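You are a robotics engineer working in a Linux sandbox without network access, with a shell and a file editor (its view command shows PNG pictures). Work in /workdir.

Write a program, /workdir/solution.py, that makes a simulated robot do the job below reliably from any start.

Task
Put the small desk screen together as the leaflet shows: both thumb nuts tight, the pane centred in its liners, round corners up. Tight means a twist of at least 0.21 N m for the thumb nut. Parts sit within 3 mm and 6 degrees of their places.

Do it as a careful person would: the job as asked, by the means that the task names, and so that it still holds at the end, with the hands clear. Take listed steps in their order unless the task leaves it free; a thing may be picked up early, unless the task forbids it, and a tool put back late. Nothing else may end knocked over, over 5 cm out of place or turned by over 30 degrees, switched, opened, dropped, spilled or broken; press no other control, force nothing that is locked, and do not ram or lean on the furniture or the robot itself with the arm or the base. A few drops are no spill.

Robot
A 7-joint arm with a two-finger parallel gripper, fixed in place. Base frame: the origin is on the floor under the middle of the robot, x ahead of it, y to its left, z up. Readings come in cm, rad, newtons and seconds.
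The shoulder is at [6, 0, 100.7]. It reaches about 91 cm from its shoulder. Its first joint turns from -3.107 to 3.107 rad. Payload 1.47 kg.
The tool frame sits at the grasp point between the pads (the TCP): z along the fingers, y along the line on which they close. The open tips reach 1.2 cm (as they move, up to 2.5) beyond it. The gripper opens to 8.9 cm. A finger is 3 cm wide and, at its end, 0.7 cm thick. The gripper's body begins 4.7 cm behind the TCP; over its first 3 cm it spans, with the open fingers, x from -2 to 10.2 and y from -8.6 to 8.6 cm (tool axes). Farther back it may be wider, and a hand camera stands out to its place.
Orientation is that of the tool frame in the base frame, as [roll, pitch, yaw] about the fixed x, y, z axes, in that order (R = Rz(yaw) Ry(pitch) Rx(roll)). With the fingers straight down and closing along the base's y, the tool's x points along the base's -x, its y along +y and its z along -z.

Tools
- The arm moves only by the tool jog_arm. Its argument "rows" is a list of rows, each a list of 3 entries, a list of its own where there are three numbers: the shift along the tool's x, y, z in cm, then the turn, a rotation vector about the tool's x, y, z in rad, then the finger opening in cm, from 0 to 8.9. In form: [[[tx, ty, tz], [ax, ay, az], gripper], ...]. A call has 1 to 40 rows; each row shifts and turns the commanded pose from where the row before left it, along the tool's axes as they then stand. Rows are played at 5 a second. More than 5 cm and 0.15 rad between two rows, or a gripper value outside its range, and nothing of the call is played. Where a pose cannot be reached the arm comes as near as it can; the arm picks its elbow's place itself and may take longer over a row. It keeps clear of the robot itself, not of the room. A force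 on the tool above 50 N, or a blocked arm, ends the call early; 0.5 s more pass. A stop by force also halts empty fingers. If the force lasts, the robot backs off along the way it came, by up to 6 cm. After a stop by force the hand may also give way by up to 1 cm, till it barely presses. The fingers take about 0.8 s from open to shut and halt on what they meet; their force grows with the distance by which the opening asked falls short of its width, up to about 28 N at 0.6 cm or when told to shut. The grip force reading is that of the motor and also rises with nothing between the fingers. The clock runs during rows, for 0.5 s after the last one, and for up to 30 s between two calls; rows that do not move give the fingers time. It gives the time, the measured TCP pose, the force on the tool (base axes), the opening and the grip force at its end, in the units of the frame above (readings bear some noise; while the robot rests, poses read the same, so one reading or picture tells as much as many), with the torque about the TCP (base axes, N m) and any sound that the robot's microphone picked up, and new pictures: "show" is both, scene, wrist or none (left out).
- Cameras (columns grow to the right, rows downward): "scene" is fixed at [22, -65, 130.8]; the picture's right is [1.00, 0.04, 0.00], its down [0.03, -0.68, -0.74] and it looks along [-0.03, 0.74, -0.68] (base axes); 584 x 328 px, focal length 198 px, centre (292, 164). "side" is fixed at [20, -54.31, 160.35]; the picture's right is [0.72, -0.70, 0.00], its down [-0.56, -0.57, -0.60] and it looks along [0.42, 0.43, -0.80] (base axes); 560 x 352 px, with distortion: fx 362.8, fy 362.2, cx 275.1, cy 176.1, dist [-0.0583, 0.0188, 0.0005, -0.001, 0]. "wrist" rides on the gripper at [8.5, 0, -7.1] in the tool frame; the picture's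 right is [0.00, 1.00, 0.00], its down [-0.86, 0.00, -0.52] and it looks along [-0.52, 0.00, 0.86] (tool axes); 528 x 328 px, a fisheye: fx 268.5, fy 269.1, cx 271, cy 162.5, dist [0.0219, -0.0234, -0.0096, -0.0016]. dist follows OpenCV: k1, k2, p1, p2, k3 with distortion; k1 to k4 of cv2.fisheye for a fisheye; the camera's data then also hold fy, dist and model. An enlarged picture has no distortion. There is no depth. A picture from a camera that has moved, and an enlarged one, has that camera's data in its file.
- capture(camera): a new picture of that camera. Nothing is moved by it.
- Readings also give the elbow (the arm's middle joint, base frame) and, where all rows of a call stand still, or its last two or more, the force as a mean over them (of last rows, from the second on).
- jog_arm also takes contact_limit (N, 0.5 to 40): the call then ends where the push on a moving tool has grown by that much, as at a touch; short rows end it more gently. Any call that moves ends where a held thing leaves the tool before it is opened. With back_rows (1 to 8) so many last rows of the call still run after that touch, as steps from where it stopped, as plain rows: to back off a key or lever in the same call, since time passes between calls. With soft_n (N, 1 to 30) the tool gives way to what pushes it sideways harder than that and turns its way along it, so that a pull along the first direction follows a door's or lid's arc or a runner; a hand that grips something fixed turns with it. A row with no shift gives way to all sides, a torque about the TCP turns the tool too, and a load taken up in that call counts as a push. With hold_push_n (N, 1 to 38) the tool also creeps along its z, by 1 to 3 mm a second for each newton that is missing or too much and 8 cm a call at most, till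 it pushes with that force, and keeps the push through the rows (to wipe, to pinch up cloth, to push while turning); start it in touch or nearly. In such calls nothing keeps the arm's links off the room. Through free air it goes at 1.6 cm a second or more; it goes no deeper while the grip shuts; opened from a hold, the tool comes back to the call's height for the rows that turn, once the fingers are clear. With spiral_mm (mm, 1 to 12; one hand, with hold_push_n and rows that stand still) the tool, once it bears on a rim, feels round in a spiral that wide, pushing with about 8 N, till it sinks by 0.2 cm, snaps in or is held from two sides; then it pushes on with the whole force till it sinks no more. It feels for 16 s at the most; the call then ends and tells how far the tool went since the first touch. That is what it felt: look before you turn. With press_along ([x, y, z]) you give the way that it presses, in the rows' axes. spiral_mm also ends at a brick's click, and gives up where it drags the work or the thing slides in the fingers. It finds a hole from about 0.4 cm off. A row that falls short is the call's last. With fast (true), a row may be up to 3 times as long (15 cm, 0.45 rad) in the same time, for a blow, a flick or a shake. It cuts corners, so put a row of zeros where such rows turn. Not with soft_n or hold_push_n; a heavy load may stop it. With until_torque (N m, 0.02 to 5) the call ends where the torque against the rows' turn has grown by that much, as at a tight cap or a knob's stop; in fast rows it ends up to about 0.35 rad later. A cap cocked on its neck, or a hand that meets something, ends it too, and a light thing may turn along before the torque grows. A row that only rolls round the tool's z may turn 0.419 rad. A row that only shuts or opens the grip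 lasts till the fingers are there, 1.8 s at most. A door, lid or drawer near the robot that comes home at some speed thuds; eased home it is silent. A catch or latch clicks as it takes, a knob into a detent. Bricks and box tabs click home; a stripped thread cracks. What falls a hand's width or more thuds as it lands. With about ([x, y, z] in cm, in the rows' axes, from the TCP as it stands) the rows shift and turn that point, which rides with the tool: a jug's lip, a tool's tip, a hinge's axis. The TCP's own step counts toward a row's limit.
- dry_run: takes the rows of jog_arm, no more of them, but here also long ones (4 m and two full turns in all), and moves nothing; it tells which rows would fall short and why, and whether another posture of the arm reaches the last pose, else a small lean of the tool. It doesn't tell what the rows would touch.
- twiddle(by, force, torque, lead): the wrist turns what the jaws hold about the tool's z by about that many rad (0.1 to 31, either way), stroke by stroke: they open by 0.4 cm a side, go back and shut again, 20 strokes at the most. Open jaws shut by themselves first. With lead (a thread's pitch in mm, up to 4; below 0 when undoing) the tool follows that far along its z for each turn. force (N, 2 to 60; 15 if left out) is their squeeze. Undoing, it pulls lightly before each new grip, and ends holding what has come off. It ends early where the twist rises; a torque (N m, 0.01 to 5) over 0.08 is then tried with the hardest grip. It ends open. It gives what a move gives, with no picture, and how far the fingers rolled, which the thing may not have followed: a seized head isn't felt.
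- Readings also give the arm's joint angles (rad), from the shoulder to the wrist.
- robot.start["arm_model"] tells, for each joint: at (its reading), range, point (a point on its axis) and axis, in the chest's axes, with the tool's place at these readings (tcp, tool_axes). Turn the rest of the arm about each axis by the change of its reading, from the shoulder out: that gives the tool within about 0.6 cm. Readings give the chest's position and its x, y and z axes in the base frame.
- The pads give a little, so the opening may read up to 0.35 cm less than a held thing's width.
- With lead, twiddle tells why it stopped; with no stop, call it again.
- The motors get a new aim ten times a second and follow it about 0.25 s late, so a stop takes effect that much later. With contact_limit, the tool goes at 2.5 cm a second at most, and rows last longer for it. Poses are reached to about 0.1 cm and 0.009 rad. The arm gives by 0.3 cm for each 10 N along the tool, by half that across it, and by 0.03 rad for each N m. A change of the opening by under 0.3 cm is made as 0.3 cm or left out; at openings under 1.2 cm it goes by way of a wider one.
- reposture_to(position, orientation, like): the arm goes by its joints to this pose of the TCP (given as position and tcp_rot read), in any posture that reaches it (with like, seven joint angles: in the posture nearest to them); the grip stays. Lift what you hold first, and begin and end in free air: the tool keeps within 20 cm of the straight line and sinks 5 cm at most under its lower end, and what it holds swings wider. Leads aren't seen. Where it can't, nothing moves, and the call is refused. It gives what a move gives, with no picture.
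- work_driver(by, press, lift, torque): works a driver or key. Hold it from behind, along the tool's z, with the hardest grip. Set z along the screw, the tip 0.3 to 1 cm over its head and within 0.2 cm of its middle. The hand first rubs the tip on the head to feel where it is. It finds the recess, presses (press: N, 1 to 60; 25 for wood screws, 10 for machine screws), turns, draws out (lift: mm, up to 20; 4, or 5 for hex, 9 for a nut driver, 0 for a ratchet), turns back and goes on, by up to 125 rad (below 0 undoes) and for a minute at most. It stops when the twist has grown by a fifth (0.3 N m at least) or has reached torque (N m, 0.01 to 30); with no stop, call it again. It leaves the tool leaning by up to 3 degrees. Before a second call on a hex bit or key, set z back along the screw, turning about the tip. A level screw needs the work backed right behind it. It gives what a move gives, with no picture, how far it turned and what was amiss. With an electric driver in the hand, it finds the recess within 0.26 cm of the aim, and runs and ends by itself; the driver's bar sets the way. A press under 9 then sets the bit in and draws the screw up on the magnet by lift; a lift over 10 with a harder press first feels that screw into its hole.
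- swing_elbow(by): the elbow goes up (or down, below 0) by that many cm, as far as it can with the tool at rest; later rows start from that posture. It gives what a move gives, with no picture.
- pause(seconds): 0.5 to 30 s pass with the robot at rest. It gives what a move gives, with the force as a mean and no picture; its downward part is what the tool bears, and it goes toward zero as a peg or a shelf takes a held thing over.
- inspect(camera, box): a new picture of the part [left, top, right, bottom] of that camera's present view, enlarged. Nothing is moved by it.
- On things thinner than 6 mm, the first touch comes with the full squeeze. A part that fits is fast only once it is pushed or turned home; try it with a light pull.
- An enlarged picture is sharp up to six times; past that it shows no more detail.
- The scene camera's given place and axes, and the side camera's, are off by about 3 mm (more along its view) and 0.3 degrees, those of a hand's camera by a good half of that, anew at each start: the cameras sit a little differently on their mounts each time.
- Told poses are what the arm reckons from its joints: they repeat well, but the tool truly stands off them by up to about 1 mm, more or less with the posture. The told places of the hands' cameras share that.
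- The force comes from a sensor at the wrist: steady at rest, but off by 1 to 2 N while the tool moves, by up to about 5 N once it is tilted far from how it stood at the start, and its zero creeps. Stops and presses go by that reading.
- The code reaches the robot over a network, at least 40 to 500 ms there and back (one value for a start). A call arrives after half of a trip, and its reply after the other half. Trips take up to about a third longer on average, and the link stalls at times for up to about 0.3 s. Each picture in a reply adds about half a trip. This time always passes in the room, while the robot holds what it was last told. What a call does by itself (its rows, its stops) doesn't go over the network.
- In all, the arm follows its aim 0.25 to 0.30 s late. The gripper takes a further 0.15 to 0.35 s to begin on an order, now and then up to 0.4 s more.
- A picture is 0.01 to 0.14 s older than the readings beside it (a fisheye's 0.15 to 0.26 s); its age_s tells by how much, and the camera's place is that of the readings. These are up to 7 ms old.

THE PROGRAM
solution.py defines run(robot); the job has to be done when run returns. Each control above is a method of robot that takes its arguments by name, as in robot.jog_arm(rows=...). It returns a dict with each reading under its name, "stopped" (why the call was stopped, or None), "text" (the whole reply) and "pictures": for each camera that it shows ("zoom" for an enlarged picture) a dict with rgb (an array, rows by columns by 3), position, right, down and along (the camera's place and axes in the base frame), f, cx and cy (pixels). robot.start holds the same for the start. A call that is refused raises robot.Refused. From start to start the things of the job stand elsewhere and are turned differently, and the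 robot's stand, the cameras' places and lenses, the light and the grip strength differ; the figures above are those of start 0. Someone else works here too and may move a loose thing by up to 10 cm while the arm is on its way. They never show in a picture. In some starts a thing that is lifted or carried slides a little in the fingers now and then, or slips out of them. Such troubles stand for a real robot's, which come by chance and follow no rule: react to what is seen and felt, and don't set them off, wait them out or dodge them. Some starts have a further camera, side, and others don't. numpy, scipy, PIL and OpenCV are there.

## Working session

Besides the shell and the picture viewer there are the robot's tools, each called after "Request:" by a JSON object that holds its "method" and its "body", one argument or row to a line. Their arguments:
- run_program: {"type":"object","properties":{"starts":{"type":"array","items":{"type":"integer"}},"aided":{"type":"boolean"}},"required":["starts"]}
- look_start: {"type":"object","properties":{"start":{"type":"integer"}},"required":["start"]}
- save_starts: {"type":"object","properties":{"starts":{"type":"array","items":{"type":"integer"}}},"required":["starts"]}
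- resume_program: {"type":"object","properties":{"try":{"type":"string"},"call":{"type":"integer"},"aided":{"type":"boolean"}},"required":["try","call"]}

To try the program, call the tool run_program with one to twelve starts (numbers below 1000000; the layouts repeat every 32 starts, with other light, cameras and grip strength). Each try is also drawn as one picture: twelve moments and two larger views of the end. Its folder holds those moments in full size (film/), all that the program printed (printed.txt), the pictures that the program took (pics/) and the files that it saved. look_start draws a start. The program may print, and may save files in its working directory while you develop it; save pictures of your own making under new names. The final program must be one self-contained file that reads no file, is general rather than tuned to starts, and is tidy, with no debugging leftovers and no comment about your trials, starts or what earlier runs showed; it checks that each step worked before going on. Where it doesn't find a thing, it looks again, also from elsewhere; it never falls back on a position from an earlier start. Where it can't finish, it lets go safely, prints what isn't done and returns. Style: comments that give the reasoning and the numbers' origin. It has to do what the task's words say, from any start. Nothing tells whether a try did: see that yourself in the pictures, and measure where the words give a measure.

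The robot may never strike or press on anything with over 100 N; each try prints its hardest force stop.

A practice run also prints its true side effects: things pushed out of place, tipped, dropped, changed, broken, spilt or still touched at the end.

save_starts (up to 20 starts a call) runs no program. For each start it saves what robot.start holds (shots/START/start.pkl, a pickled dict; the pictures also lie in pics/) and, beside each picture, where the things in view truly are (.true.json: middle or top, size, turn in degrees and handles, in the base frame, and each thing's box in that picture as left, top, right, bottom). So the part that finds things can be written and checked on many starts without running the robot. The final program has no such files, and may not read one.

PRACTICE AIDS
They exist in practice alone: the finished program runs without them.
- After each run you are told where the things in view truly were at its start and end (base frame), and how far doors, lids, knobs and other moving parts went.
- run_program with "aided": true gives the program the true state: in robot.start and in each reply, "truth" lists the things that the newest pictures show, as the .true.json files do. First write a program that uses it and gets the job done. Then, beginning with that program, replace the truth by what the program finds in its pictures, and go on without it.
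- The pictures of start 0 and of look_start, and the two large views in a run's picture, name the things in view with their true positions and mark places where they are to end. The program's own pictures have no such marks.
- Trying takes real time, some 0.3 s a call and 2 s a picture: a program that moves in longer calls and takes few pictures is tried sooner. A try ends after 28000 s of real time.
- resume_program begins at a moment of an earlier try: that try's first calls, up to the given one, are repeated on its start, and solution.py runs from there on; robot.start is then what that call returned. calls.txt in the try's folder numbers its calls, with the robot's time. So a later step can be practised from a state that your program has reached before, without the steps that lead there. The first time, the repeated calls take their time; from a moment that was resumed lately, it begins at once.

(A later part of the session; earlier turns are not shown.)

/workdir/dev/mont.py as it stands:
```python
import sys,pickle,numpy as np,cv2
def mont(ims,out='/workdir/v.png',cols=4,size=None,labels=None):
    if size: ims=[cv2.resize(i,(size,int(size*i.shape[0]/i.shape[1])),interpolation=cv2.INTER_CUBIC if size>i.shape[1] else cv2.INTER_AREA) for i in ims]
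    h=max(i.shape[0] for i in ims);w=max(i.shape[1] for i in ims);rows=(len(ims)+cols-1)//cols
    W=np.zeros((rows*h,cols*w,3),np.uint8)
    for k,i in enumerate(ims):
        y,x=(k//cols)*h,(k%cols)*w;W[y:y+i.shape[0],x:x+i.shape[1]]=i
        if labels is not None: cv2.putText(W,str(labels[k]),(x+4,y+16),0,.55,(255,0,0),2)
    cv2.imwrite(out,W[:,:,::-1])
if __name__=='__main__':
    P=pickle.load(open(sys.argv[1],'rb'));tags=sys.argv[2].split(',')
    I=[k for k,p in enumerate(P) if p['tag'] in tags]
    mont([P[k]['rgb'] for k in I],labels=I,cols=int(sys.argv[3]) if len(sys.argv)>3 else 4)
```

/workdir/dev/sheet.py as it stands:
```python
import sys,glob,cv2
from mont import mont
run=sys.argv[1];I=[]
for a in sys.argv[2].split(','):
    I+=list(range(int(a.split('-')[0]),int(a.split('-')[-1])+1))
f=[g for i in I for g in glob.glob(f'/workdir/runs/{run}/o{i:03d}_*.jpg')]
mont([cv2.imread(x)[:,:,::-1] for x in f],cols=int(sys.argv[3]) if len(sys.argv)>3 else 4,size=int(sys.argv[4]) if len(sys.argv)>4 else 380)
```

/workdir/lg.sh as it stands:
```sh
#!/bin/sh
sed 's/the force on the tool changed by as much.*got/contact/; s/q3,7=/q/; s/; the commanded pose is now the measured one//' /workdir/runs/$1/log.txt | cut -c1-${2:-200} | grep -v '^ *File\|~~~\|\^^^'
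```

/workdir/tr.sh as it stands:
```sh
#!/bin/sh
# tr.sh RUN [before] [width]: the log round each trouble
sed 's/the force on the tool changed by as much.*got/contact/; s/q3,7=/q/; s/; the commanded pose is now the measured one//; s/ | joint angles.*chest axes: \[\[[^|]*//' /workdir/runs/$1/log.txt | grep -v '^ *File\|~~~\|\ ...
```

Request:
{"method": "run_program", "body": {
  "starts": [0,3,8,9,10,13,14,1],
  "aided": true
}}

```text
start 0: the program ran to its end; ended at 939 s after 280 calls; force stops 0; side effects: none; picture: runs/018_start0/film.png
truly, at the start (base frame, cm): screen foot plate middle [67.2, -21.6, 76.5], turned -65.0 degrees; screen clamp middle [71.8, 20.1, 78.6], turned -84.0 degrees; clamp liner middle [61.8, 22.3, 77.6], turned -78.0 degrees; screen clamp middle [71.9, 11.1, 78.6], turned -95.0 degrees; clamp liner middle [61.8, 17.3, 77.6], turned -110.0 degrees; frosted pane middle [62.0, -48.5, 84.7], turned 4.0 degrees; thumb nut middle [61.9, 11.8, 76.2], turned -90.0 degrees; thumb nut middle [61.9, 6.6, 76.2], turned -90.0 degrees; parts tray middle [68.3, 14.3, 75.5], turned -90.0 degrees
truly, at the end (base frame, cm): screen foot plate middle [67.0, -21.6, 76.5], turned -65.0 degrees; screen clamp middle [62.8, -12.6, 79.0], turned -65.0 degrees; clamp liner middle [73.6, -29.6, 80.8], turned 116.0 degrees; screen clamp middle [71.3, -30.7, 79.0], turned -65.0 degrees; clamp liner middle [65.0, -11.6, 80.8], turned 115.0 degrees; frosted pane middle [69.4, -20.7, 87.5], turned -64.0 degrees; thumb nut middle [68.2, -32.1, 77.4], turned 99.0 degrees; thumb nut middle [59.7, -14.0, 77.4], turned 112.0 degrees; pane stand middle [62.0, -48.5, 77.2], turned -86.0 degrees; leaflet middle [91.7, -13.9, 88.3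], turned -91.0 degrees
truly, parts that move: spray trigger turns from 0 (shut) to 19 (open) degrees: -0 at the start, -0 to -0 on the way, -0 at the end; spray nozzle turns from 0 (shut) to 90 (open) degrees: 0 at the start, 0 to 0 on the way, 0 at the end

start 3: the program ran to its end; ended at 1976 s after 489 calls; force stops 0; side effects: none; picture: runs/018_start3/film.png
truly, at the start (base frame, cm): screen foot plate middle [66.2, -14.0, 76.5], turned 115.0 degrees; screen clamp middle [68.2, 25.7, 78.6], turned -81.0 degrees; clamp liner middle [58.1, 27.4, 77.6], turned -75.0 degrees; screen clamp middle [68.7, 16.7, 78.6], turned -92.0 degrees; clamp liner middle [58.4, 22.4, 77.6], turned -107.0 degrees; frosted pane middle [68.7, -48.4, 84.7], turned -22.0 degrees; thumb nut middle [58.7, 16.9, 76.2], turned -87.0 degrees; thumb nut middle [59.0, 11.7, 76.2], turned -87.0 degrees
truly, at the end (base frame, cm): screen foot plate middle [66.0, -14.1, 76.5], turned 115.0 degrees; screen clamp middle [62.0, -5.0, 79.0], turned 115.0 degrees; clamp liner middle [68.0, -24.2, 80.8], turned 115.0 degrees; screen clamp middle [70.3, -23.2, 79.0], turned 115.0 degrees; clamp liner middle [59.7, -6.0, 80.9], turned -66.0 degrees; frosted pane middle [53.1, -14.5, 79.3], turned -75.0 degrees; thumb nut middle [65.0, -3.6, 77.4], turned 102.0 degrees; thumb nut middle [73.3, -21.8, 77.4], turned 102.0 degrees; pane stand middle [68.7, -48.4, 77.2], turned -112.0 degrees
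truly, parts that move: spray trigger turns from 0 (shut) to 19 (open) degrees: -0 at the start, -0 to -0 on the way, -0 at the end; spray nozzle turns from 0 (shut) to 90 (open) degrees: 0 at the start, 0 to 0 on the way, 0 at the end

start 8: the program ran to its end; ended at 588 s after 148 calls; force stops 0; side effects: none; picture: runs/018_start8/film.png
truly, at the start (base frame, cm): screen foot plate middle [58.2, -23.0, 76.5], turned -135.0 degrees; screen clamp middle [59.9, 19.0, 78.6], turned -62.0 degrees; clamp liner middle [49.8, 17.3, 77.6], turned -56.0 degrees; screen clamp middle [63.3, 10.6, 78.6], turned -73.0 degrees; clamp liner middle [51.6, 12.7, 77.6], turned -88.0 degrees; frosted pane middle [61.2, -50.4, 84.7], turned -6.0 degrees; thumb nut middle [53.7, 7.6, 76.2], turned -68.0 degrees; thumb nut middle [55.7, 2.8, 76.2], turned -68.0 degrees; pane stand middle [61.2, -50.4, 77.2], turned -96.0 degrees
truly, at the end (base frame, cm): screen foot plate middle [58.2, -23.0, 76.5], turned -135.0 degrees; screen clamp middle [65.2, -15.9, 79.0], turned -135.0 degrees; clamp liner middle [49.8, 17.3, 77.6], turned -56.0 degrees; screen clamp middle [63.8, 5.9, 78.6], turned -41.0 degrees; clamp liner middle [51.6, 12.7, 77.6], turned -88.0 degrees; frosted pane middle [61.2, -50.4, 84.7], turned -6.0 degrees; thumb nut middle [53.7, 7.6, 76.2], turned -68.0 degrees; thumb nut middle [55.7, 2.8, 76.2], turned -68.0 degrees; parts tray middle [58.8, 12.3, 75.5], turned -68.0 degrees; paper ball middle [73.0, 61.0, 76.6], turned -90.0 degrees; squeegee middle [54.0, 67.0, 76.2], turned -90.0 degrees
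truly, parts that move: spray trigger turns from 0 (shut) to 19 (open) degrees: -0 at the start, -0 to -0 on the way, -0 at the end; spray nozzle turns from 0 (shut) to 90 (open) degrees: 0 at the start, 0 to 0 on the way, 0 at the end

start 9: the program ran to its end; ended at 1132 s after 366 calls; force stops 0; side effects: none; picture: runs/018_start9/film.png
truly, at the start (base frame, cm): screen foot plate middle [69.4, -16.2, 76.5], turned -105.0 degrees; screen clamp middle [69.1, 25.2, 78.6], turned -84.0 degrees; clamp liner middle [59.0, 27.5, 77.6], turned -78.0 degrees; screen clamp middle [69.1, 16.2, 78.6], turned -95.0 degrees; clamp liner middle [59.1, 22.5, 77.6], turned -110.0 degrees; frosted pane middle [61.6, -47.1, 84.7], turned -16.0 degrees; thumb nut middle [59.1, 17.0, 76.2], turned -90.0 degrees; thumb nut middle [59.1, 11.8, 76.2], turned -90.0 degrees; parts tray middle [65.6, 19.5, 75.5], turned -90.0 degrees
truly, at the end (base frame, cm): screen foot plate middle [69.4, -16.2, 76.5], turned -105.0 degrees; screen clamp middle [71.8, -6.6, 79.0], turned -105.0 degrees; clamp liner middle [74.2, -7.2, 80.8], turned 75.0 degrees; screen clamp middle [66.7, -25.8, 79.0], turned -105.0 degrees; clamp liner middle [69.1, -26.5, 80.8], turned 75.0 degrees; frosted pane middle [61.6, -47.1, 84.7], turned -16.0 degrees; thumb nut middle [68.7, -5.6, 77.4], turned -2.0 degrees; thumb nut middle [63.5, -25.0, 77.4], turned 56.0 degrees; pane stand middle [61.6, -47.1, 77.2], turned -106.0 degrees; spray head middle [101.6, -43.6, 88.4], turned -71.0 degrees; leaflet middle [92.2, -14.6, 88.3], turned -91.0 degrees; spray trigger middle [102.6, -46.5, 96.0], turned to -0.0 degrees (shut 0.0, open 19.0); spray nozzle middle [103.3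, -48.7, 99.5], turned to 0.0 degrees (shut 0.0, open 90.0)
truly, parts that move: spray trigger turns from 0 (shut) to 19 (open) degrees: -0 at the start, -0 to -0 on the way, -0 at the end; spray nozzle turns from 0 (shut) to 90 (open) degrees: 0 at the start, 0 to 0 on the way, 0 at the end

start 10: the program ran to its end; ended at 1017 s after 296 calls; force stops 0; side effects: none; picture: runs/018_start10/film.png
truly, at the start (base frame, cm): screen foot plate middle [59.7, -8.6, 76.5], turned -128.0 degrees; screen clamp middle [64.6, 31.1, 78.6], turned -82.0 degrees; clamp liner middle [54.5, 33.0, 77.6], turned -76.0 degrees; screen clamp middle [64.9, 22.1, 78.6], turned -93.0 degrees; clamp liner middle [54.7, 28.0, 77.6], turned -108.0 degrees; frosted pane middle [58.7, -42.1, 84.7], turned -8.0 degrees; thumb nut middle [54.8, 22.5, 76.2], turned -88.0 degrees; thumb nut middle [55.0, 17.3, 76.2], turned -88.0 degrees
truly, at the end (base frame, cm): screen foot plate middle [59.7, -8.6, 76.5], turned -128.0 degrees; screen clamp middle [65.9, -0.7, 79.0], turned -128.0 degrees; clamp liner middle [67.9, -2.2, 80.8], turned 52.0 degrees; screen clamp middle [53.6, -16.5, 79.0], turned -128.0 degrees; clamp liner middle [55.6, -18.0, 80.8], turned 52.0 degrees; frosted pane middle [61.7, -10.1, 87.5], turned 52.0 degrees; thumb nut middle [50.9, -14.4, 77.4], turned -37.0 degrees; thumb nut middle [63.2, 1.3, 77.4], turned 42.0 degrees; parts tray middle [61.2, 25.2, 75.5], turned -88.0 degrees; leaflet middle [86.9, -4.2, 88.3], turned -93.0 degrees
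truly, parts that move: spray trigger turns from 0 (shut) to 19 (open) degrees: -0 at the start, -0 to -0 on the way, -0 at the end; spray nozzle turns from 0 (shut) to 90 (open) degrees: 0 at the start, 0 to 0 on the way, 0 at the end

start 13: the program ran to its end; ended at 1198 s after 334 calls; force stops 0; side effects: none; picture: runs/018_start13/film.png
truly, at the start (base frame, cm): screen foot plate middle [59.5, -7.1, 76.5], turned 123.0 degrees; screen clamp middle [63.4, 31.6, 78.6], turned -86.0 degrees; clamp liner middle [53.5, 34.2, 77.6], turned -80.0 degrees; screen clamp middle [63.1, 22.5, 78.6], turned -97.0 degrees; clamp liner middle [53.3, 29.2, 77.6], turned -112.0 degrees; frosted pane middle [59.2, -38.8, 84.7], turned 13.0 degrees; thumb nut middle [53.2, 23.7, 76.2], turned -92.0 degrees; thumb nut middle [53.0, 18.5, 76.2], turned -92.0 degrees; parts tray middle [59.7, 25.9, 75.5], turned -92.0 degrees
truly, at the end (base frame, cm): screen foot plate middle [59.3, -7.3, 76.5], turned 123.0 degrees; screen clamp middle [54.0, 1.3, 79.0], turned 123.0 degrees; clamp liner middle [62.8, -17.0, 80.8], turned 123.0 degrees; screen clamp middle [64.8, -15.6, 79.0], turned 123.0 degrees; clamp liner middle [52.0, -0.1, 80.8], turned 123.0 degrees; frosted pane middle [57.3, -8.5, 87.5], turned 123.0 degrees; thumb nut middle [67.6, -13.8, 77.4], turned 44.0 degrees; thumb nut middle [56.8, 3.0, 77.4], turned 76.0 degrees; pane stand middle [59.2, -38.6, 77.2], turned -77.0 degrees
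truly, parts that move: spray trigger turns from 0 (shut) to 19 (open) degrees: -0 at the start, -0 to -0 on the way, -0 at the end; spray nozzle turns from 0 (shut) to 90 (open) degrees: 0 at the start, 0 to 0 on the way, 0 at the end

start 14: the program ran to its end; ended at 924 s after 283 calls; force stops 0; side effects: none; picture: runs/018_start14/film.png
truly, at the start (base frame, cm): screen foot plate middle [61.2, -3.0, 76.5], turned -70.0 degrees; screen clamp middle [66.2, 36.1, 78.6], turned -83.0 degrees; clamp liner middle [56.2, 38.2, 77.6], turned -77.0 degrees; screen clamp middle [66.4, 27.1, 78.6], turned -94.0 degrees; clamp liner middle [56.3, 33.2, 77.6], turned -109.0 degrees; frosted pane middle [56.1, -36.9, 84.7], turned -6.0 degrees; thumb nut middle [56.4, 27.7, 76.2], turned -89.0 degrees; thumb nut middle [56.5, 22.5, 76.2], turned -89.0 degrees; parts tray middle [62.8, 30.3, 75.5], turned -89.0 degrees
truly, at the end (base frame, cm): screen foot plate middle [61.2, -3.0, 76.5], turned -70.0 degrees; screen clamp middle [57.7, 6.3, 79.0], turned -70.0 degrees; clamp liner middle [60.1, 7.2, 80.8], turned 110.0 degrees; screen clamp middle [64.6, -12.4, 79.0], turned -70.0 degrees; clamp liner middle [66.9, -11.6, 80.8], turned 110.0 degrees; frosted pane middle [63.5, -2.1, 87.5], turned 110.0 degrees; thumb nut middle [54.5, 5.2, 77.4], turned 94.0 degrees; thumb nut middle [61.4, -13.6, 77.4], turned 70.0 degrees; pane stand middle [56.1, -36.9, 77.2], turned -96.0 degrees; leaflet middle [87.4, -0.1, 88.3], turned -89.0 degrees
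truly, parts that move: spray trigger turns from 0 (shut) to 19 (open) degrees: -0 at the start, -0 to -0 on the way, -0 at the end; spray nozzle turns from 0 (shut) to 90 (open) degrees: 0 at the start, 0 to 0 on the way, 0 at the end

start 1: the program ran to its end; ended at 1105 s after 364 calls; force stops 0; side effects: none; picture: runs/018_start1/film.png
truly, at the start (base frame, cm): screen foot plate middle [69.5, -16.5, 76.5], turned 77.0 degrees; screen clamp middle [67.8, 26.0, 78.6], turned -83.0 degrees; clamp liner middle [57.8, 28.1, 77.6], turned -77.0 degrees; screen clamp middle [67.9, 17.0, 78.6], turned -94.0 degrees; clamp liner middle [57.8, 23.1, 77.6], turned -109.0 degrees; frosted pane middle [62.5, -47.2, 84.7], turned 0.0 degrees; thumb nut middle [57.9, 17.6, 76.2], turned -89.0 degrees; thumb nut middle [58.0, 12.4, 76.2], turned -89.0 degrees; pane stand middle [62.5, -47.2, 77.2], turned -90.0 degrees
truly, at the end (base frame, cm): screen foot plate middle [69.4, -16.5, 76.5], turned 77.0 degrees; screen clamp middle [71.9, -6.9, 79.0], turned 77.0 degrees; clamp liner middle [69.4, -6.3, 80.8], turned 77.0 degrees; screen clamp middle [67.2, -26.3, 79.0], turned 78.0 degrees; clamp liner middle [64.8, -25.7, 80.8], turned 77.0 degrees; frosted pane middle [67.1, -16.0, 87.5], turned -103.0 degrees; thumb nut middle [75.0, -7.6, 77.4], turned 14.0 degrees; thumb nut middle [70.4, -27.0, 77.4], turned 62.0 degrees
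truly, parts that move: spray trigger turns from 0 (shut) to 19 (open) degrees: -0 at the start, -0 to -0 on the way, -0 at the end; spray nozzle turns from 0 (shut) to 90 (open) degrees: 0 at the start, 0 to 0 on the way, 0 at the end
```

```bash
cd /workdir && for s in 0 3 8 9 10 13 14 1; do echo "== $s"; grep -h 'Trouble\|Stopped\|Error\|together\|rolls\|PANE off' runs/018_start$s/log.txt | head -14 | cut -c1-160; done
```

```text
== 0
   rolls {0: np.float64(0.97), -0.08: np.float64(0.56), 0.08: np.float64(0.66)}
   rolls {0: np.float64(0.96), -0.08: np.float64(0.67), 0.08: np.float64(0.7)}
   PANE off [0.15, 0.04, 0.08] yaw 0.3 lean 0.2 [-0.23 -0.    0.32]
The screen is put together.
== 3
   rolls {0: np.float64(0.93), -0.08: np.float64(0.57), 0.08: np.float64(0.68)}
   rolls {0: np.float64(0.88), -0.08: np.float64(0.63), 0.08: np.float64(0.51)}
Trouble: the part slipped out of the fingers.
Trouble: a move was stopped: stopped in row 8: the force on the tool changed by as much as was asked; the commanded pose now lies on the row's line, as far alon
Trouble: a move was stopped: stopped in row 8: the force on the tool changed by as much as was asked; the commanded pose now lies on the row's line, as far alon
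Trouble: a move was stopped: stopped in row 8: the force on the tool changed by as much as was asked; the commanded pose now lies on the row's line, as far alon
Trouble: the part slipped out of the fingers.
Trouble: not found: pane.
Trouble: not found: pane.
Trouble: the arm fell short of a pose.
Trouble: the arm fell short of a pose.
Trouble: the arm fell short of a pose.
Trouble: the arm fell short of a pose.
Trouble: the arm fell short of a pose.
== 8
   rolls {0: np.float64(0.86), -0.08: np.float64(0.56), 0.08: np.float64(0.59)}
Trouble: the part slipped out of the fingers.
Trouble: the arm fell short of a pose.
Trouble: the arm fell short of a pose.
Trouble: the arm fell short of a pose.
Trouble: the arm fell short of a pose.
Trouble: the arm fell short of a pose.
Trouble: the arm fell short of a pose.
Trouble: the arm fell short of a pose.
Trouble: the arm fell short of a pose.
Trouble: the arm fell short of a pose.
Stopped: the arm fell short of a pose. Not done: clamp 2, thumb nut 1, thumb nut 2, liner 1, liner 2, pane.
== 9
   rolls {0: np.float64(0.95), -0.08: np.float64(0.68), 0.08: np.float64(0.54)}
   rolls {0: np.float64(0.96), -0.08: np.float64(0.71), 0.08: np.float64(0.59)}
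Trouble: the liner does not go in.
Trouble: the pane cannot be reached.
Trouble: the pane cannot be reached.
Trouble: the pane cannot be reached.
Trouble: the pane cannot be reached.
Trouble: the pane cannot be reached.
Trouble: the pane cannot be reached.
Trouble: the pane cannot be reached.
Trouble: the pane cannot be reached.
Trouble: the pane cannot be reached.
Trouble: the pane cannot be reached.
Stopped: the pane cannot be reached. Not done: pane.
== 10
   rolls {0: np.float64(0.93), -0.08: np.float64(0.58), 0.08: np.float64(0.62)}
   rolls {0: np.float64(0.92), -0.08: np.float64(0.67), 0.08: np.float64(0.7)}
   PANE off [0.27, 0.03, 0.07] yaw 0.1 lean 0.3 [0.24 0.22 0.1 ]
   PANE off [-0.04, 0.06, 0.08] yaw 0.3 lean 0.6 [0.53 0.34 0.35]
The screen is put together.
== 13
   rolls {0: np.float64(0.63), -0.08: np.float64(0.83), 0.08: np.float64(0.39)}
   rolls {0: np.float64(0.9), -0.08: np.float64(0.56), 0.08: np.float64(0.6)}
   rolls {0: np.float64(0.88), -0.08: np.float64(0.57), 0.08: np.float64(0.6)}
   PANE off [0.4, -0.02, 0.07] yaw 0.1 lean 0.4 [ 0.29 -0.21  0.14]
   PANE off [0.01, -0.05, 0.08] yaw 0.1 lean 0.3 [ 0.27 -0.2   0.13]
The screen is put together.
== 14
   rolls {0: np.float64(0.86), -0.08: np.float64(0.59), 0.08: np.float64(0.5)}
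   rolls {0: np.float64(0.9), -0.08: np.float64(0.61), 0.08: np.float64(0.52)}
   PANE off [-0.12, 0.03, 0.18] yaw -0.2 lean 0.4 [ 0.32 -0.19 -0.19]
The screen is put together.
== 1
   rolls {0: np.float64(0.94), -0.08: np.float64(0.7), 0.08: np.float64(0.63)}
   rolls {0: np.float64(0.91), -0.08: np.float64(0.58), 0.08: np.float64(0.56)}
Trouble: the liner does not go in.
   PANE off [0.15, 0.25, 0.27] yaw 0.0 lean 1.4 [ 1.37 -0.16  0.05]
   PANE off [-0.01, -0.09, 0.15] yaw -0.6 lean 0.2 [ 0.18 -0.02 -0.56]
The screen is put together.
```

View /workdir/runs/018_start3/film.png

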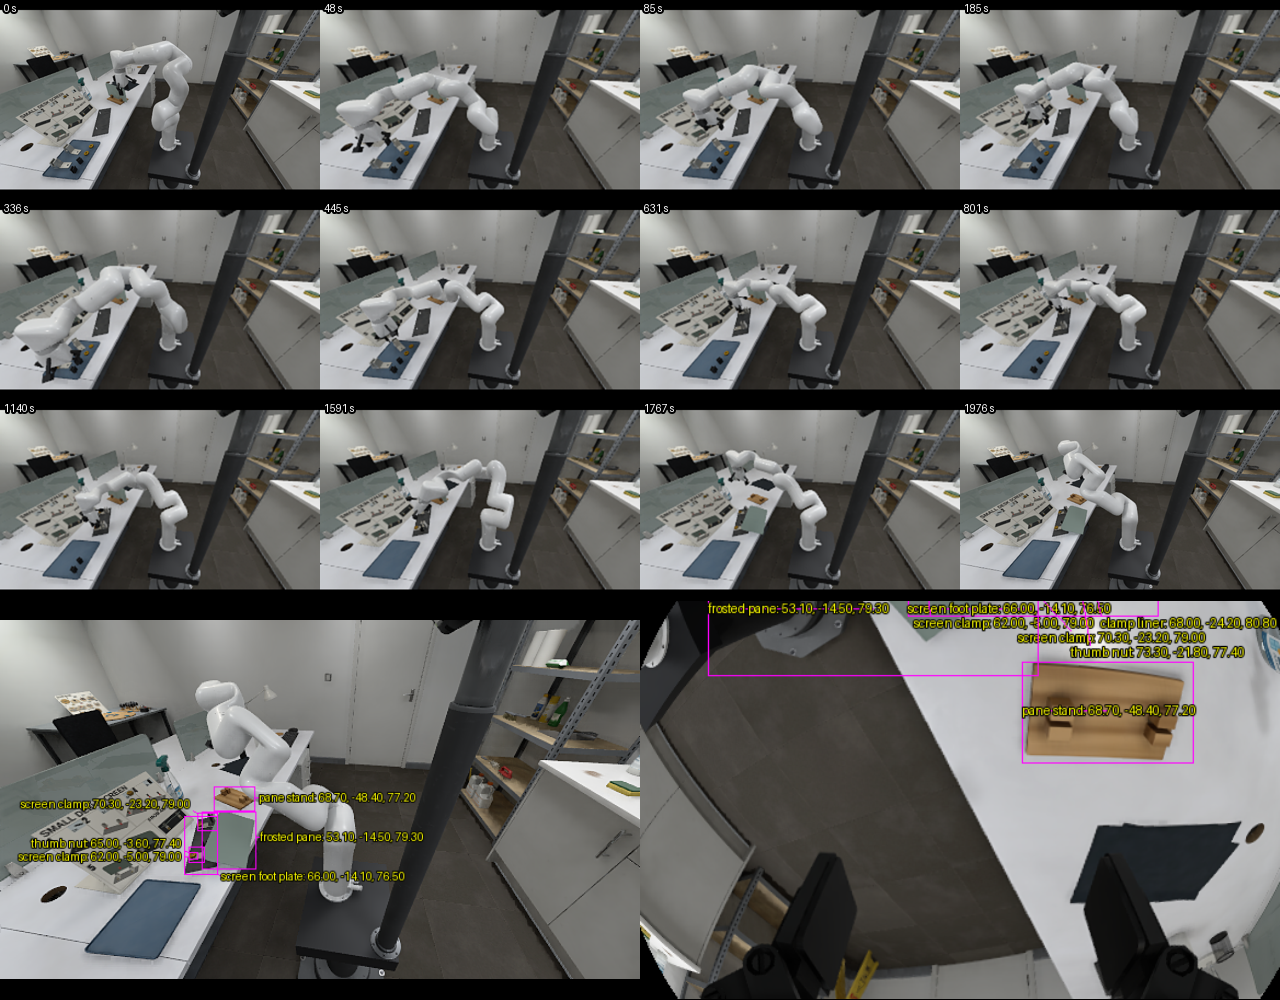

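```bash
cd /workdir && ./lg.sh 018_start3 210 | grep -v twid | grep -n "" | awk -F: '{print}' | grep -A400 -m1 'slipped' | grep -v 'settle\|^[0-9]*:t: ' | head -150 | cut -c1-200
```

```text
188:Trouble: the part slipped out of the fingers.
190:FIT 87 foot plate foot plate [65.83, -14.3, 75.51] yaw 114.4 lean 0.3 share 0.90 n 1532
191:FIT 88 examine liner [59.17, -2.39, 75.66] yaw 165.2 lean 0.8 share 0.84 n 427
192:FIT 89 examine liner [59.17, -2.39, 75.66] yaw 165.2 lean 0.8 share 0.84 n 427
193:  #321 jog_ n=2 {'contact_limit': 8} t=1504.1 p=[59.25, -2.28, 85.47] F=[-0.2, -0.8, -0.2] T=[0.07, -0.02, 0.02] w=3.38 g=0.0 q-1.7,-0.7 
194:FIT 90 liner liner [59.13, -2.22, 76.01] yaw 164.4 lean 0.4 share 0.92 n 212
195:  #324 jog_ n=8 {'contact_limit': 6} t=1507.6 p=[59.21, -2.0, 82.57] F=[0.0, -0.4, -0.5] T=[0.08, -0.02, 0.04] w=3.38 g=0.3 q-1.7,-0.6 ["stopped in row 8: contact"]
196:Trouble: a move was stopped: stopped in row 8: contact.
198:FIT 91 foot plate foot plate [65.83, -14.32, 75.41] yaw 114.5 lean 0.2 share 0.92 n 1516
199:FIT 92 examine liner [59.14, -2.45, 75.66] yaw 164.6 lean 0.7 share 0.81 n 432
200:FIT 93 examine liner [59.14, -2.45, 75.66] yaw 164.6 lean 0.7 share 0.81 n 432
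201:  #334 jog_ n=2 {'contact_limit': 8} t=1549.2 p=[59.06, -2.42, 85.52] F=[0.1, -0.7, 0.1] T=[0.05, 0.01, 0.02] w=3.35 g=0.1 q-1.7,-0.7 
202:FIT 94 liner liner [59.13, -2.24, 75.99] yaw 164.4 lean 0.2 share 0.90 n 212
203:  #337 jog_ n=8 {'contact_limit': 6} t=1552.8 p=[59.22, -2.11, 82.53] F=[0.0, 0.3, -0.2] T=[0.02, -0.02, 0.04] w=3.35 g=0.2 q-1.7,-0.6 ["stopped in row 8: contact"]
204:Trouble: a move was stopped: stopped in row 8: contact.
206:FIT 95 foot plate foot plate [65.81, -14.34, 75.49] yaw 114.4 lean 0.2 share 0.92 n 1522
207:FIT 96 examine liner [59.17, -2.29, 76.52] yaw 166.9 lean 1.2 share 0.60 n 477
208:FIT 97 examine liner [59.17, -2.29, 76.52] yaw 166.9 lean 1.2 share 0.60 n 477
209:FIT 98 hunt liner [58.92, -2.38, 75.81] yaw 164.3 lean 0.2 share 0.92 n 146
210:FIT 98 hunt liner [57.7, -7.06, 75.65] yaw 114.5 lean 1.6 share 0.66 n 180
211:FIT 99 examine liner [59.16, -2.34, 75.67] yaw 164.6 lean 0.5 share 0.87 n 413
212:FIT 100 examine liner [59.16, -2.34, 75.67] yaw 164.6 lean 0.5 share 0.87 n 413
213:  #353 jog_ n=2 {'contact_limit': 8} t=1624.7 p=[59.2, -2.31, 85.55] F=[-0.1, -0.5, 0.0] T=[0.01, 0.0, 0.03] w=3.38 g=0.2 q-1.7,-0.7 
214:FIT 101 liner liner [59.11, -2.21, 76.0] yaw 164.4 lean 0.4 share 0.94 n 212
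215:  #356 jog_ n=8 {'contact_limit': 6} t=1628.3 p=[59.2, -2.03, 82.63] F=[0.3, 1.1, -0.3] T=[0.02, -0.02, 0.06] w=3.38 g=0.1 q-1.8,-0.6 ["stopped in row 8: contact"]
216:Trouble: a move was stopped: stopped in row 8: contact.
218:FIT 102 foot plate foot plate [65.8, -14.32, 75.53] yaw 114.5 lean 0.2 share 0.92 n 1511
219:FIT 103 examine liner [59.17, -2.41, 75.64] yaw 164.8 lean 0.9 share 0.82 n 427
220:FIT 104 examine liner [59.17, -2.41, 75.64] yaw 164.8 lean 0.9 share 0.82 n 427
221:  #366 jog_ n=2 {'contact_limit': 8} t=1669.0 p=[59.18, -2.16, 85.59] F=[0.0, -0.2, 0.1] T=[-0.02, 0.0, 0.03] w=3.38 g=0.1 q-1.7,-0.7 
222:FIT 105 liner liner [59.14, -2.19, 76.01] yaw 164.3 lean 0.4 share 0.93 n 210
223:  #369 jog_ n=8 {'contact_limit': 6} t=1672.5 p=[59.19, -1.93, 82.42] F=[0.6, 2.1, 1.4] T=[0.03, -0.04, 0.08] w=3.46 g=0.2 q-1.8,-0.6 
224:FIT 106 held liner [59.07, -2.22, 76.07] yaw 164.5 lean 1.1 share 0.79 n 126
225:   in hand change [-0.03 -0.11  0.06] [-1.01 -0.39  0.25]
226:  #372 jog_ n=3 {'contact_limit': 12} t=1675.7 p=[59.2, -2.04, 83.43] F=[-0.4, -0.3, -0.5] T=[-0.02, -0.06, 0.03] w=2.12 g=27.4 q-1.8,-0.6 
227:   carry at 9.5
228:  #375 jog_ n=2 {'contact_limit': 8} t=1686.6 p=[58.05, -3.42, 90.6] F=[0.0, -0.6, -0.3] T=[0.04, 0.0, 0.04] w=2.12 g=27.8 q-2.1,2.9 
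229:FIT 107 at_clamp clamp [64.82, -3.61, 76.04] yaw 114.8 lean 0.1 share 0.78 n 1249
230:FIT 108 at_clamp clamp [64.82, -3.61, 76.04] yaw 114.8 lean 0.1 share 0.78 n 1249
231:   vs expected [0.16, -0.15, -0.07] yaw 0.3 lean 0.2
232:FIT 109 held liner [60.77, -9.1, 83.78] yaw 113.9 lean 2.7 share 0.81 n 135
233:   in hand change [ 0.19  0.01 -0.34] [ 0.38 -2.74 -0.67]
234:  #381 jog_ n=2 {'contact_limit': 8} t=1691.4 p=[59.22, -6.23, 90.02] F=[0.1, -0.2, 0.0] T=[-0.04, 0.01, 0.03] w=2.12 g=27.8 q-2.2,2.8 
238:  #386 jog_ n=32 {'contact_limit': 4} t=1703.1 p=[59.21, -6.24, 85.48] F=[0.0, -0.5, 1.2] T=[0.02, 0.0, 0.04] w=2.12 g=28.4 q-2.2,2.8 ["stopped in row 32: contact"]
239:TOUCH left -0.1 [-0.2  0.   1.4]
240:FIT 110 placed liner [59.49, -6.02, 78.79] yaw 114.9 lean 0.2 share 1.00 n 116
241:   PLACED off [0.05, 0.05, -0.05] yaw 0.1 lean 0.2
242:FIT 111 pane pane [68.68, -48.5, 76.46] yaw 158.0 lean 0.4 share 0.94 n 270
243:FIT 112 pane_near pane [68.69, -48.41, 76.28] yaw 157.9 lean 0.2 share 0.92 n 138
244:   vs expected [0.03, -0.09, -0.18] yaw -0.1 lean 0.4 tilt 27.5
245:  #396 jog_ n=6 {'contact_limit': 6} t=1729.5 p=[67.68, -48.06, 95.18] F=[0.2, -0.8, 0.0] T=[0.04, 0.02, 0.07] w=3.46 g=0.0 q-2.5,3.0 
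246:FIT 113 held pane [68.67, -48.43, 76.29] yaw 157.9 lean 0.2 share 0.86 n 43
247:   in hand change [-0.04 -0.02 -0.01] [-0.02  0.06 -0.17]
248:  #399 jog_ n=11 {'contact_limit': 15} t=1734.3 p=[67.66, -48.05, 100.21] F=[0.0, -0.8, -3.4] T=[0.07, 0.04, 0.07] w=0.61 g=28.1 q-2.5,3.0 
249:  #402 jog_ n=11  t=1748.1 p=[51.96, -12.78, 104.47] F=[0.0, -0.1, 0.7] T=[0.0, 0.0, 0.02] w=0.0 g=22.4 q-1.2,-1.3 ['stopped in row 7: the held thing left the tool']
250:Trouble: the part slipped out of the fingers.
252:FIT 114 foot plate foot plate [65.83, -14.31, 75.45] yaw 114.4 lean 0.2 share 0.87 n 1566
253:FIT 115 pane pane [69.25, -47.34, 75.55] yaw 160.0 lean 0.5 share 0.27 n 274
254:FIT 116 pane pane [65.6, -1.38, 76.14] yaw 114.6 lean 0.1 share 0.33 n 264
255:FIT 117 pane pane [69.06, -63.35, 76.17] yaw 152.2 lean 0.0 share 0.37 n 292
256:FIT 118 pane pane [49.35, 22.8, 76.2] yaw 89.6 lean 0.0 share 0.29 n 221
257:FIT 119 pane pane [66.58, 7.87, 76.26] yaw 175.7 lean 0.0 share 0.64 n 228
258:FIT 120 pane pane [81.57, 69.3, 76.12] yaw 9.9 lean 0.1 share 0.64 n 222
259:FIT 121 pane pane [33.14, -75.3, 76.13] yaw -2.7 lean 0.0 share 0.49 n 262
260:FIT 122 pane pane [106.7, 11.03, 76.19] yaw 169.3 lean 0.1 share 0.56 n 315
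261:FIT 123 pane pane [43.11, 63.95, 76.23] yaw 89.8 lean 0.1 share 0.75 n 159
262:FIT 124 pane pane [42.61, 62.96, 76.86] yaw 89.7 lean 0.2 share 0.50 n 252
263:Trouble: not found: pane.
265:FIT 125 foot plate foot plate [65.81, -14.31, 75.57] yaw 114.5 lean 0.2 share 0.87 n 1566
266:FIT 126 pane pane [69.17, -47.18, 75.86] yaw 158.4 lean 0.5 share 0.29 n 274
267:FIT 127 pane pane [71.02, -10.62, 76.24] yaw 114.4 lean 0.0 share 0.38 n 253
268:FIT 128 pane pane [69.82, -63.78, 76.15] yaw 152.5 lean 0.0 share 0.36 n 287
269:FIT 129 pane pane [70.61, -8.73, 76.24] yaw 114.7 lean 0.2 share 0.56 n 202
270:FIT 130 pane pane [66.58, 7.8, 76.26] yaw 175.7 lean 0.0 share 0.64 n 229
271:FIT 131 pane pane [80.1, 68.86, 76.09] yaw 11.2 lean 0.0 share 0.71 n 234
272:FIT 132 pane pane [80.4, 69.92, 75.54] yaw 12.8 lean 0.0 share 0.34 n 328
273:FIT 133 pane pane [33.21, -75.64, 76.21] yaw -2.5 lean 0.0 share 0.49 n 265
274:FIT 134 pane pane [99.56, 12.56, 76.19] yaw 168.0 lean 0.0 share 0.57 n 322
275:FIT 135 pane pane [43.08, 63.83, 76.24] yaw 89.9 lean 0.1 share 0.73 n 161
276:FIT 136 pane pane [42.37, 62.46, 77.06] yaw 89.7 lean 0.2 share 0.48 n 253
277:Trouble: not found: pane.
279:FIT 137 foot plate foot plate [65.75, -14.39, 75.42] yaw 114.3 lean 0.2 share 0.88 n 1555
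280:FIT 138 pane pane [70.68, -47.14, 76.18] yaw 156.4 lean 0.3 share 0.29 n 280
281:FIT 139 pane pane [69.95, -8.35, 76.24] yaw 114.4 lean 0.1 share 0.39 n 252
282:FIT 140 pane pane [64.68, -61.12, 76.2] yaw 151.2 lean 0.0 share 0.35 n 329
283:FIT 141 pane pane [49.38, 29.49, 76.27] yaw 89.8 lean 0.0 share 0.27 n 280
284:FIT 142 pane pane [66.53, 7.82, 76.24] yaw 175.8 lean 0.0 share 0.66 n 228
285:FIT 143 pane pane [80.08, 68.77, 76.12] yaw 11.8 lean 0.0 share 0.70 n 236
286:FIT 144 pane pane [81.32, 67.61, 76.5] yaw 10.2 lean 0.1 share 0.32 n 293
287:  #473 jog_ n=31  t=1961.0 p=[54.74, -35.22, 108.04] F=[0.6, 0.1, -0.2] T=[-0.06, 0.07, 0.03] w=8.86 g=0.0 q1.6,-2.2 ['out of reach, approached as far as the arm can: row 29 (row 29: joint 1 at it
288:Trouble: the arm fell short of a pose.
290:  #475 jog_ n=3  t=1962.9 p=[54.67, -35.12, 108.27] F=[0.1, -0.3, 0.3] T=[-0.01, 0.01, 0.02] w=8.86 g=0.1 q1.6,-2.2 ['out of reach, approached as far as the arm can: row 1 (row 1: joint 1 at its e
291:Trouble: the arm fell short of a pose.
293:  #477 jog_ n=3  t=1964.7 p=[54.72, -35.11, 108.48] F=[0.3, -0.2, 0.3] T=[-0.02, 0.04, 0.02] w=8.86 g=0.1 q1.6,-2.2 ['out of reach, approached as far as the arm can: row 1 (row 1: joint 1 at its e
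294:Trouble: the arm fell short of a pose.
296:  #479 jog_ n=3  t=1966.5 p=[54.68, -35.02, 108.68] F=[0.1, -0.3, 0.5] T=[-0.01, 0.01, 0.03] w=8.86 g=0.0 q1.6,-2.2 ['out of reach, approached as far as the arm can: row 1 (row 1: joint 1 at its e
297:Trouble: the arm fell short of a pose.
299:  #481 jog_ n=3  t=1968.3 p=[54.66, -35.04, 108.84] F=[0.5, -0.1, -0.1] T=[-0.05, 0.07, 0.03] w=8.86 g=0.1 q1.6,-2.2 ['out of reach, approached as far as the arm can: row 1 (row 1: joint 1 at its 
300:Trouble: the arm fell short of a pose.
302:  #483 jog_ n=3  t=1970.1 p=[54.67, -34.92, 109.06] F=[0.0, -0.1, 0.3] T=[-0.04, 0.0, 0.03] w=8.86 g=0.0 q1.6,-2.2 ['out of reach, approached as far as the arm can: row 1 (row 1: joint 1 at its en
303:Trouble: the arm fell short of a pose.
305:  #485 jog_ n=3  t=1972.0 p=[54.53, -34.92, 109.28] F=[0.0, -0.3, 0.6] T=[0.0, 0.0, 0.03] w=8.86 g=0.1 q1.6,-2.2 ['out of reach, approached as far as the arm can: row 1 (row 1: joint 1 at its end 
306:Trouble: the arm fell short of a pose.
308:Stopped: the arm fell short of a pose. Not done: pane.
309:  #487 jog_ n=3  t=1973.8 p=[54.57, -34.93, 109.48] F=[0.2, -0.5, 0.7] T=[0.02, 0.02, 0.03] w=8.86 g=0.1 q1.6,-2.2 ['out of reach, approached as far as the arm can: row 1 (row 1: joint 1 at its en
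310:  #489 jog_ n=3  t=1975.6 p=[54.55, -34.85, 109.59] F=[0.0, -0.3, 0.2] T=[-0.01, 0.0, 0.03] w=8.86 g=0.1 q1.6,-2.2 ['out of reach, approached as far as the arm can: row 1 (row 1: joint 1 at its en
```

```bash
cd /workdir && ./tr.sh 018_start8 8 520 2; ./tr.sh 018_start9 22 250 1;  ./tr.sh 018_start1 18 250 1
```

```text
  #41 jog_ n=5 {'contact_limit': 8} t=100.0 p=[65.54, 11.41, 85.14] F=[-0.1, -0.5, 0.0] T=[0.08, -0.02, 0.0] w=4.56 g=0.0 q-0.1,3.0 
FIT 17 clamp clamp [60.32, 9.63, 75.09] yaw -72.8 lean 0.0 share 0.82 n 435
  #44 jog_ n=14 {'contact_limit': 6} t=105.1 p=[65.7, 11.28, 79.05] F=[0.0, -0.3, -0.1] T=[0.06, 0.0, 0.0] w=4.56 g=0.1 q-0.1,3.0 
FIT 18 held clamp [60.25, 9.58, 75.22] yaw -73.2 lean 1.0 share 0.82 n 338
   in hand change [-0.    0.03  0.02] [-0.24 -1.18 -0.33]
  #47 jog_ n=3 {'contact_limit': 12} t=109.0 p=[65.74, 11.33, 80.1] F=[-0.2, -0.3, -1.5] T=[0.07, -0.05, 0.0] w=3.32 g=27.3 q-0.1,3.0 
   carry at 5.5
  #49 jog_ n=40  t=113.0 p=[64.06, 5.06, 84.54] F=[-0.3, -0.2, 0.0] T=[0.05, -0.06, 0.0] w=0.0 g=16.7 q0.0,2.1 ['stopped in row 10: the held thing left the tool']
Trouble: the part slipped out of the fingers.
t: 113.0 | position: [64.06, 5.06, 84.54] | tcp_rot: [3.14, 0.003, -2.033] | wrist_force: [-0.3, -0.2, 0.0] | wrist_torque: [0.05, -0.06, 0.0] | width: 0.0 | grip_force: 16.7| stopped in row 10: the held thing left the tool
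--
FIT 59 examine clamp [71.22, -21.81, 75.73] yaw 44.5 lean 1.1 share 0.53 n 799
FIT 60 hunt clamp [63.68, 25.45, 75.08] yaw 103.1 lean 5.2 share 0.44 n 739
FIT 60 hunt clamp [63.82, 60.69, 74.94] yaw 169.0 lean 2.5 share 0.25 n 663
FIT 61 hunt clamp [56.79, 23.55, 83.16] yaw -72.5 lean 103.2 share 0.62 n 501
FIT 61 hunt clamp [62.83, 54.47, 82.22] yaw 4.7 lean 95.7 share 0.59 n 446
FIT 62 examine clamp [58.32, 24.32, 76.5] yaw -66.5 lean 91.6 share 0.28 n 1442
FIT 63 examine clamp [58.32, 24.32, 76.5] yaw -66.5 lean 91.6 share 0.28 n 1442
  #128 jog_ n=36  t=568.3 p=[59.29, 34.5, 89.11] F=[0.6, -0.3, -0.2] T=[0.05, 0.08, 0.02] w=8.87 g=0.2 q-1.5,0.9 ['out of reach, approached as far as the arm can: row 15 (row 15: joint 1 at its end (1 is at the shoulder); short by 1.0 cm and 0.087 rad)']
Trouble: the arm fell short of a pose.
t: 568.3 | position: [59.29, 34.5, 89.11] | tcp_rot: [3.03, 0.003, 0.199] | wrist_force: [0.6, -0.3, -0.2] | wrist_torque: [0.05, 0.08, 0.02] | width: 8.87 | grip_force: 0.2
FIT 44 held liner [73.79, -10.37, 83.79] yaw -105.1 lean 0.9 share 0.88 n 124
   in hand change [ 0.01  0.02 -0.04] [0.28 0.9  0.11]
  #214 jog_ n=3 {'contact_limit': 8} t=781.0 p=[74.26, -7.25, 89.04] F=[0.3, -0.4, -0.5] T=[0.09, 0.02, 0.03] w=2.13 g=27.6 q0.5,-2.8 
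   settle [-0.06 -0.03 -0.06] [-0.    0.1  -0.16]
   settle [-0.05 -0.03 -0.02] [-0.    0.1  -0.16]
   settle [-0.02 -0.03 -0.01] [-0.    0.1   0.36]
  #219 jog_ n=32 {'contact_limit': 4} t=787.5 p=[74.27, -7.23, 88.44] F=[0.0, -0.2, 0.4] T=[0.07, -0.03, 0.03] w=2.13 g=27.8 q0.5,-2.8 ["stopped in row 5: contact"]
TOUCH left 3.75 [-0.3  0.   0.7]
  #220 jog_ n=29 {'contact_limit': 4} t=788.9 p=[74.27, -7.24, 88.44] F=[0.3, -0.1, 0.4] T=[0.03, 0.01, 0.03] w=2.13 g=27.5 q0.5,-2.8 ["stopped in row 4: contact"]
TOUCH left 3.75 [0.  0.1 0.7]
  #221 jog_ n=10 {'hold_push_n': 12, 'spiral_mm': 3, 'press_along': [0.006999942833473391, 0.01159210992366656, 0.9999083076901832]} t=794.2 p=[74.02, -7.46, 87.86] F=[0.2, -0.5, 0.7] T=[0.09, 0.03, 0.01] w=2.13 g=28.4 q0.4,-2.8 ['mean force: [-0.65,
SPIRAL left [-0.29 -0.25  3.17] [-0.58 -0.06 -0.25]
  #222 jog_ n=2 {'contact_limit': 20} t=795.3 p=[74.06, -7.53, 88.23] F=[0.3, -0.3, 0.0] T=[0.06, 0.03, 0.02] w=2.13 g=28.0 q0.4,-2.8 
  #223 jog_ n=28 {'contact_limit': 4} t=797.2 p=[74.08, -7.52, 87.87] F=[0.7, -0.6, 0.4] T=[0.11, 0.07, 0.02] w=2.13 g=27.7 q0.4,-2.8 ["stopped in row 6: contact"]
TOUCH left 3.18 [ 0.4 -0.4  0.7]
  #224 jog_ n=25 {'contact_limit': 4} t=798.6 p=[74.08, -7.52, 87.87] F=[0.7, -0.5, 0.4] T=[0.09, 0.08, 0.02] w=2.13 g=28.5 q0.4,-2.8 ["stopped in row 4: contact"]
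TOUCH left 3.18 [ 0.4 -0.3  0.7]
  #225 jog_ n=10 {'hold_push_n': 12, 'spiral_mm': 3, 'press_along': [0.0069999428334733904, 0.010592195986573382, 0.9999193998440625]} t=815.9 p=[74.08, -7.67, 87.83] F=[0.0, 0.8, 7.4] T=[0.12, 0.07, 0.02] w=2.13 g=27.9 q0.4,-2.8 ['mean force: [-0.6,
SPIRAL left [-0.23 -0.46  3.14] [ 0.12 -0.54 -0.13]
  #226 jog_ n=2 {'contact_limit': 20} t=817.0 p=[74.07, -7.69, 87.84] F=[1.7, 0.6, 2.6] T=[0.17, -0.07, 0.01] w=2.13 g=27.6 q0.4,-2.9 
  #228 jog_ n=27 {'contact_limit': 4} t=819.3 p=[74.09, -7.7, 87.84] F=[1.3, -0.6, 0.8] T=[0.16, 0.02, 0.01] w=2.13 g=28.5 q0.4,-2.9 ["stopped in row 4: contact"]
TOUCH left 3.15 [ 1.  -0.4  1.1]
Trouble: the liner does not go in.
t: 819.3 | position: [74.09, -7.7, 87.84] | tcp_rot: [-3.128, 0.002, 2.903] | wrist_force: [1.3, -0.6, 0.8] | wrist_torque: [0.16, 0.02, 0.01] | width: 2.13 | grip_force: 28.5| stopped in row 4: contact
   settle [-0.09 -0.07 -0.  ] [-0.18  0.08  0.09]
   settle [ 0.03  0.03 -0.03] [-0.18  0.08  0.09]
  #259 jog_ n=32 {'contact_limit': 4} t=847.6 p=[69.52, -6.34, 88.59] F=[-0.7, -0.1, 1.2] T=[0.06, -0.12, 0.01] w=2.11 g=27.8 q0.5,-2.8 ["stopped in row 7: contact"]
TOUCH left 3.73 [ 0.1 -0.3  0.6]
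  #260 jog_ n=29 {'contact_limit': 4} t=849.0 p=[69.52, -6.33, 88.59] F=[-0.6, 0.2, 1.1] T=[0.01, -0.11, 0.01] w=2.11 g=28.1 q0.5,-2.8 ["stopped in row 4: contact"]
TOUCH left 3.73 [0.2 0.  0.5]
  #261 jog_ n=10 {'hold_push_n': 12, 'spiral_mm': 3, 'press_along': [0.008999878500492072, -0.003592500360130738, 0.9999530469617752]} t=854.5 p=[69.2, -6.55, 88.0] F=[-1.0, 0.3, 1.7] T=[0.01, -0.11, 0.01] w=2.11 g=27.3 q0.5,-2.8 ['mean force: [-1.96
SPIRAL left [-0.36 -0.15  3.14] [-1.13 -0.35 -0.1 ]
  #262 jog_ n=2 {'contact_limit': 20} t=855.5 p=[69.25, -6.68, 88.39] F=[-0.6, -0.2, 0.4] T=[0.05, -0.09, 0.0] w=2.11 g=27.7 q0.5,-2.8 
  #263 jog_ n=27 {'contact_limit': 4} t=857.1 p=[69.25, -6.66, 88.0] F=[-0.8, 0.0, 1.5] T=[0.04, -0.09, 0.01] w=2.11 g=28.3 q0.5,-2.8 ["stopped in row 6: contact"]
TOUCH left 3.14 [ 0.  -0.2  0.9]
  #264 jog_ n=25 {'contact_limit': 4} t=858.5 p=[69.24, -6.66, 88.0] F=[-0.8, 0.0, 1.4] T=[0.03, -0.09, 0.01] w=2.11 g=27.8 q0.5,-2.8 ["stopped in row 4: contact"]
TOUCH left 3.14 [ 0.  -0.2  0.8]
  #265 jog_ n=10 {'hold_push_n': 12, 'spiral_mm': 3, 'press_along': [0.008999878500492076, -0.006592338834989997, 0.999937769691525]} t=876.1 p=[69.3, -5.69, 86.7] F=[0.6, -0.5, 0.6] T=[0.06, -0.02, -0.01] w=2.15 g=27.7 q0.5,-2.8 ['mean force: [-0.26
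SPIRAL left [-0.26  0.71  1.84] [-2.86 -0.71  0.39]
  #266 jog_ n=3 {'contact_limit': 20} t=877.3 p=[69.34, -5.96, 87.12] F=[-1.0, 0.2, 0.3] T=[0.07, -0.07, 0.01] w=2.15 g=27.7 q0.5,-2.8 
  #267 jog_ n=19 {'contact_limit': 6} t=880.0 p=[69.35, -5.99, 86.16] F=[0.3, -0.2, -0.1] T=[0.01, -0.13, 0.06] w=2.15 g=28.2 q0.5,-2.8 ["stopped in row 10: contact"]
TOUCH left 1.3 [ 1.1 -0.4 -0.7]
Trouble: the liner does not go in.
t: 880.0 | position: [69.35, -5.99, 86.16] | tcp_rot: [3.138, 0.005, 2.904] | wrist_force: [0.3, -0.2, -0.1] | wrist_torque: [0.01, -0.13, 0.06] | width: 2.15 | grip_force: 28.2| stopped in row 10: contact
```

```bash
cd /workdir && grep -A22 -m1 slipped runs/018_start8/log.txt | cut -c1-150; python3 dev/sheet.py 018_start8 20-25 3 420
```

```text
Trouble: the part slipped out of the fingers.
t: 113.0 | position: [64.06, 5.06, 84.54] | tcp_rot: [3.14, 0.003, -2.033] | wrist_force: [-0.3, -0.2, 0.0] | wrist_torque: [0.05, -0.06, 0.0] | width
FIT 19 foot plate foot plate [58.43, -22.79, 74.55] yaw -134.8 lean 0.3 share 0.84 n 1054
FIT 20 examine clamp [61.73, 3.36, 75.33] yaw -41.0 lean 0.3 share 0.65 n 1577
FIT 21 examine clamp [61.73, 3.36, 75.33] yaw -41.0 lean 0.3 share 0.65 n 1577
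FIT 22 hunt clamp [61.68, 3.55, 75.26] yaw -41.0 lean 0.4 share 0.91 n 391
FIT 22 hunt clamp [52.92, -0.77, 75.1] yaw -68.0 lean 1.2 share 0.37 n 439
FIT 23 examine clamp [61.72, 3.48, 75.27] yaw -40.2 lean 1.0 share 0.60 n 1568
FIT 24 examine clamp [61.72, 3.48, 75.27] yaw -40.2 lean 1.0 share 0.60 n 1568
FIT 25 hunt clamp [65.05, 7.44, 82.67] yaw 142.5 lean 99.8 share 0.75 n 353
FIT 25 hunt clamp [60.51, 2.32, 76.39] yaw -60.3 lean 142.7 share 0.66 n 353
FIT 26 examine clamp [51.92, 4.47, 82.79] yaw -156.5 lean 98.4 share 0.39 n 1123
FIT 27 examine clamp [51.92, 4.47, 82.79] yaw -156.5 lean 98.4 share 0.39 n 1123
FIT 28 hunt clamp [61.68, 3.6, 75.09] yaw -41.7 lean 0.8 share 0.88 n 673
FIT 28 hunt clamp [69.46, 12.26, 75.02] yaw 138.2 lean 0.9 share 0.69 n 685
FIT 29 examine clamp [61.77, 3.56, 75.32] yaw -39.5 lean 1.7 share 0.66 n 1541
FIT 30 examine clamp [61.77, 3.56, 75.32] yaw -39.5 lean 1.7 share 0.66 n 1541
FIT 31 hunt clamp [65.12, 9.63, 83.8] yaw 145.7 lean 96.6 share 0.78 n 352
FIT 31 hunt clamp [60.63, 2.36, 75.81] yaw 119.3 lean 134.2 share 0.72 n 536
FIT 32 hunt clamp [72.92, -14.08, 74.71] yaw 130.8 lean 3.4 share 0.52 n 639
FIT 32 hunt clamp [51.94, -35.27, 74.83] yaw 135.8 lean 1.8 share 0.20 n 433
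FIT 33 hunt clamp [58.76, -13.77, 82.83] yaw -34.6 lean 99.3 share 0.63 n 354
FIT 33 hunt clamp [64.09, -26.04, 77.37] yaw -39.9 lean 100.8 share 0.53 n 718
```

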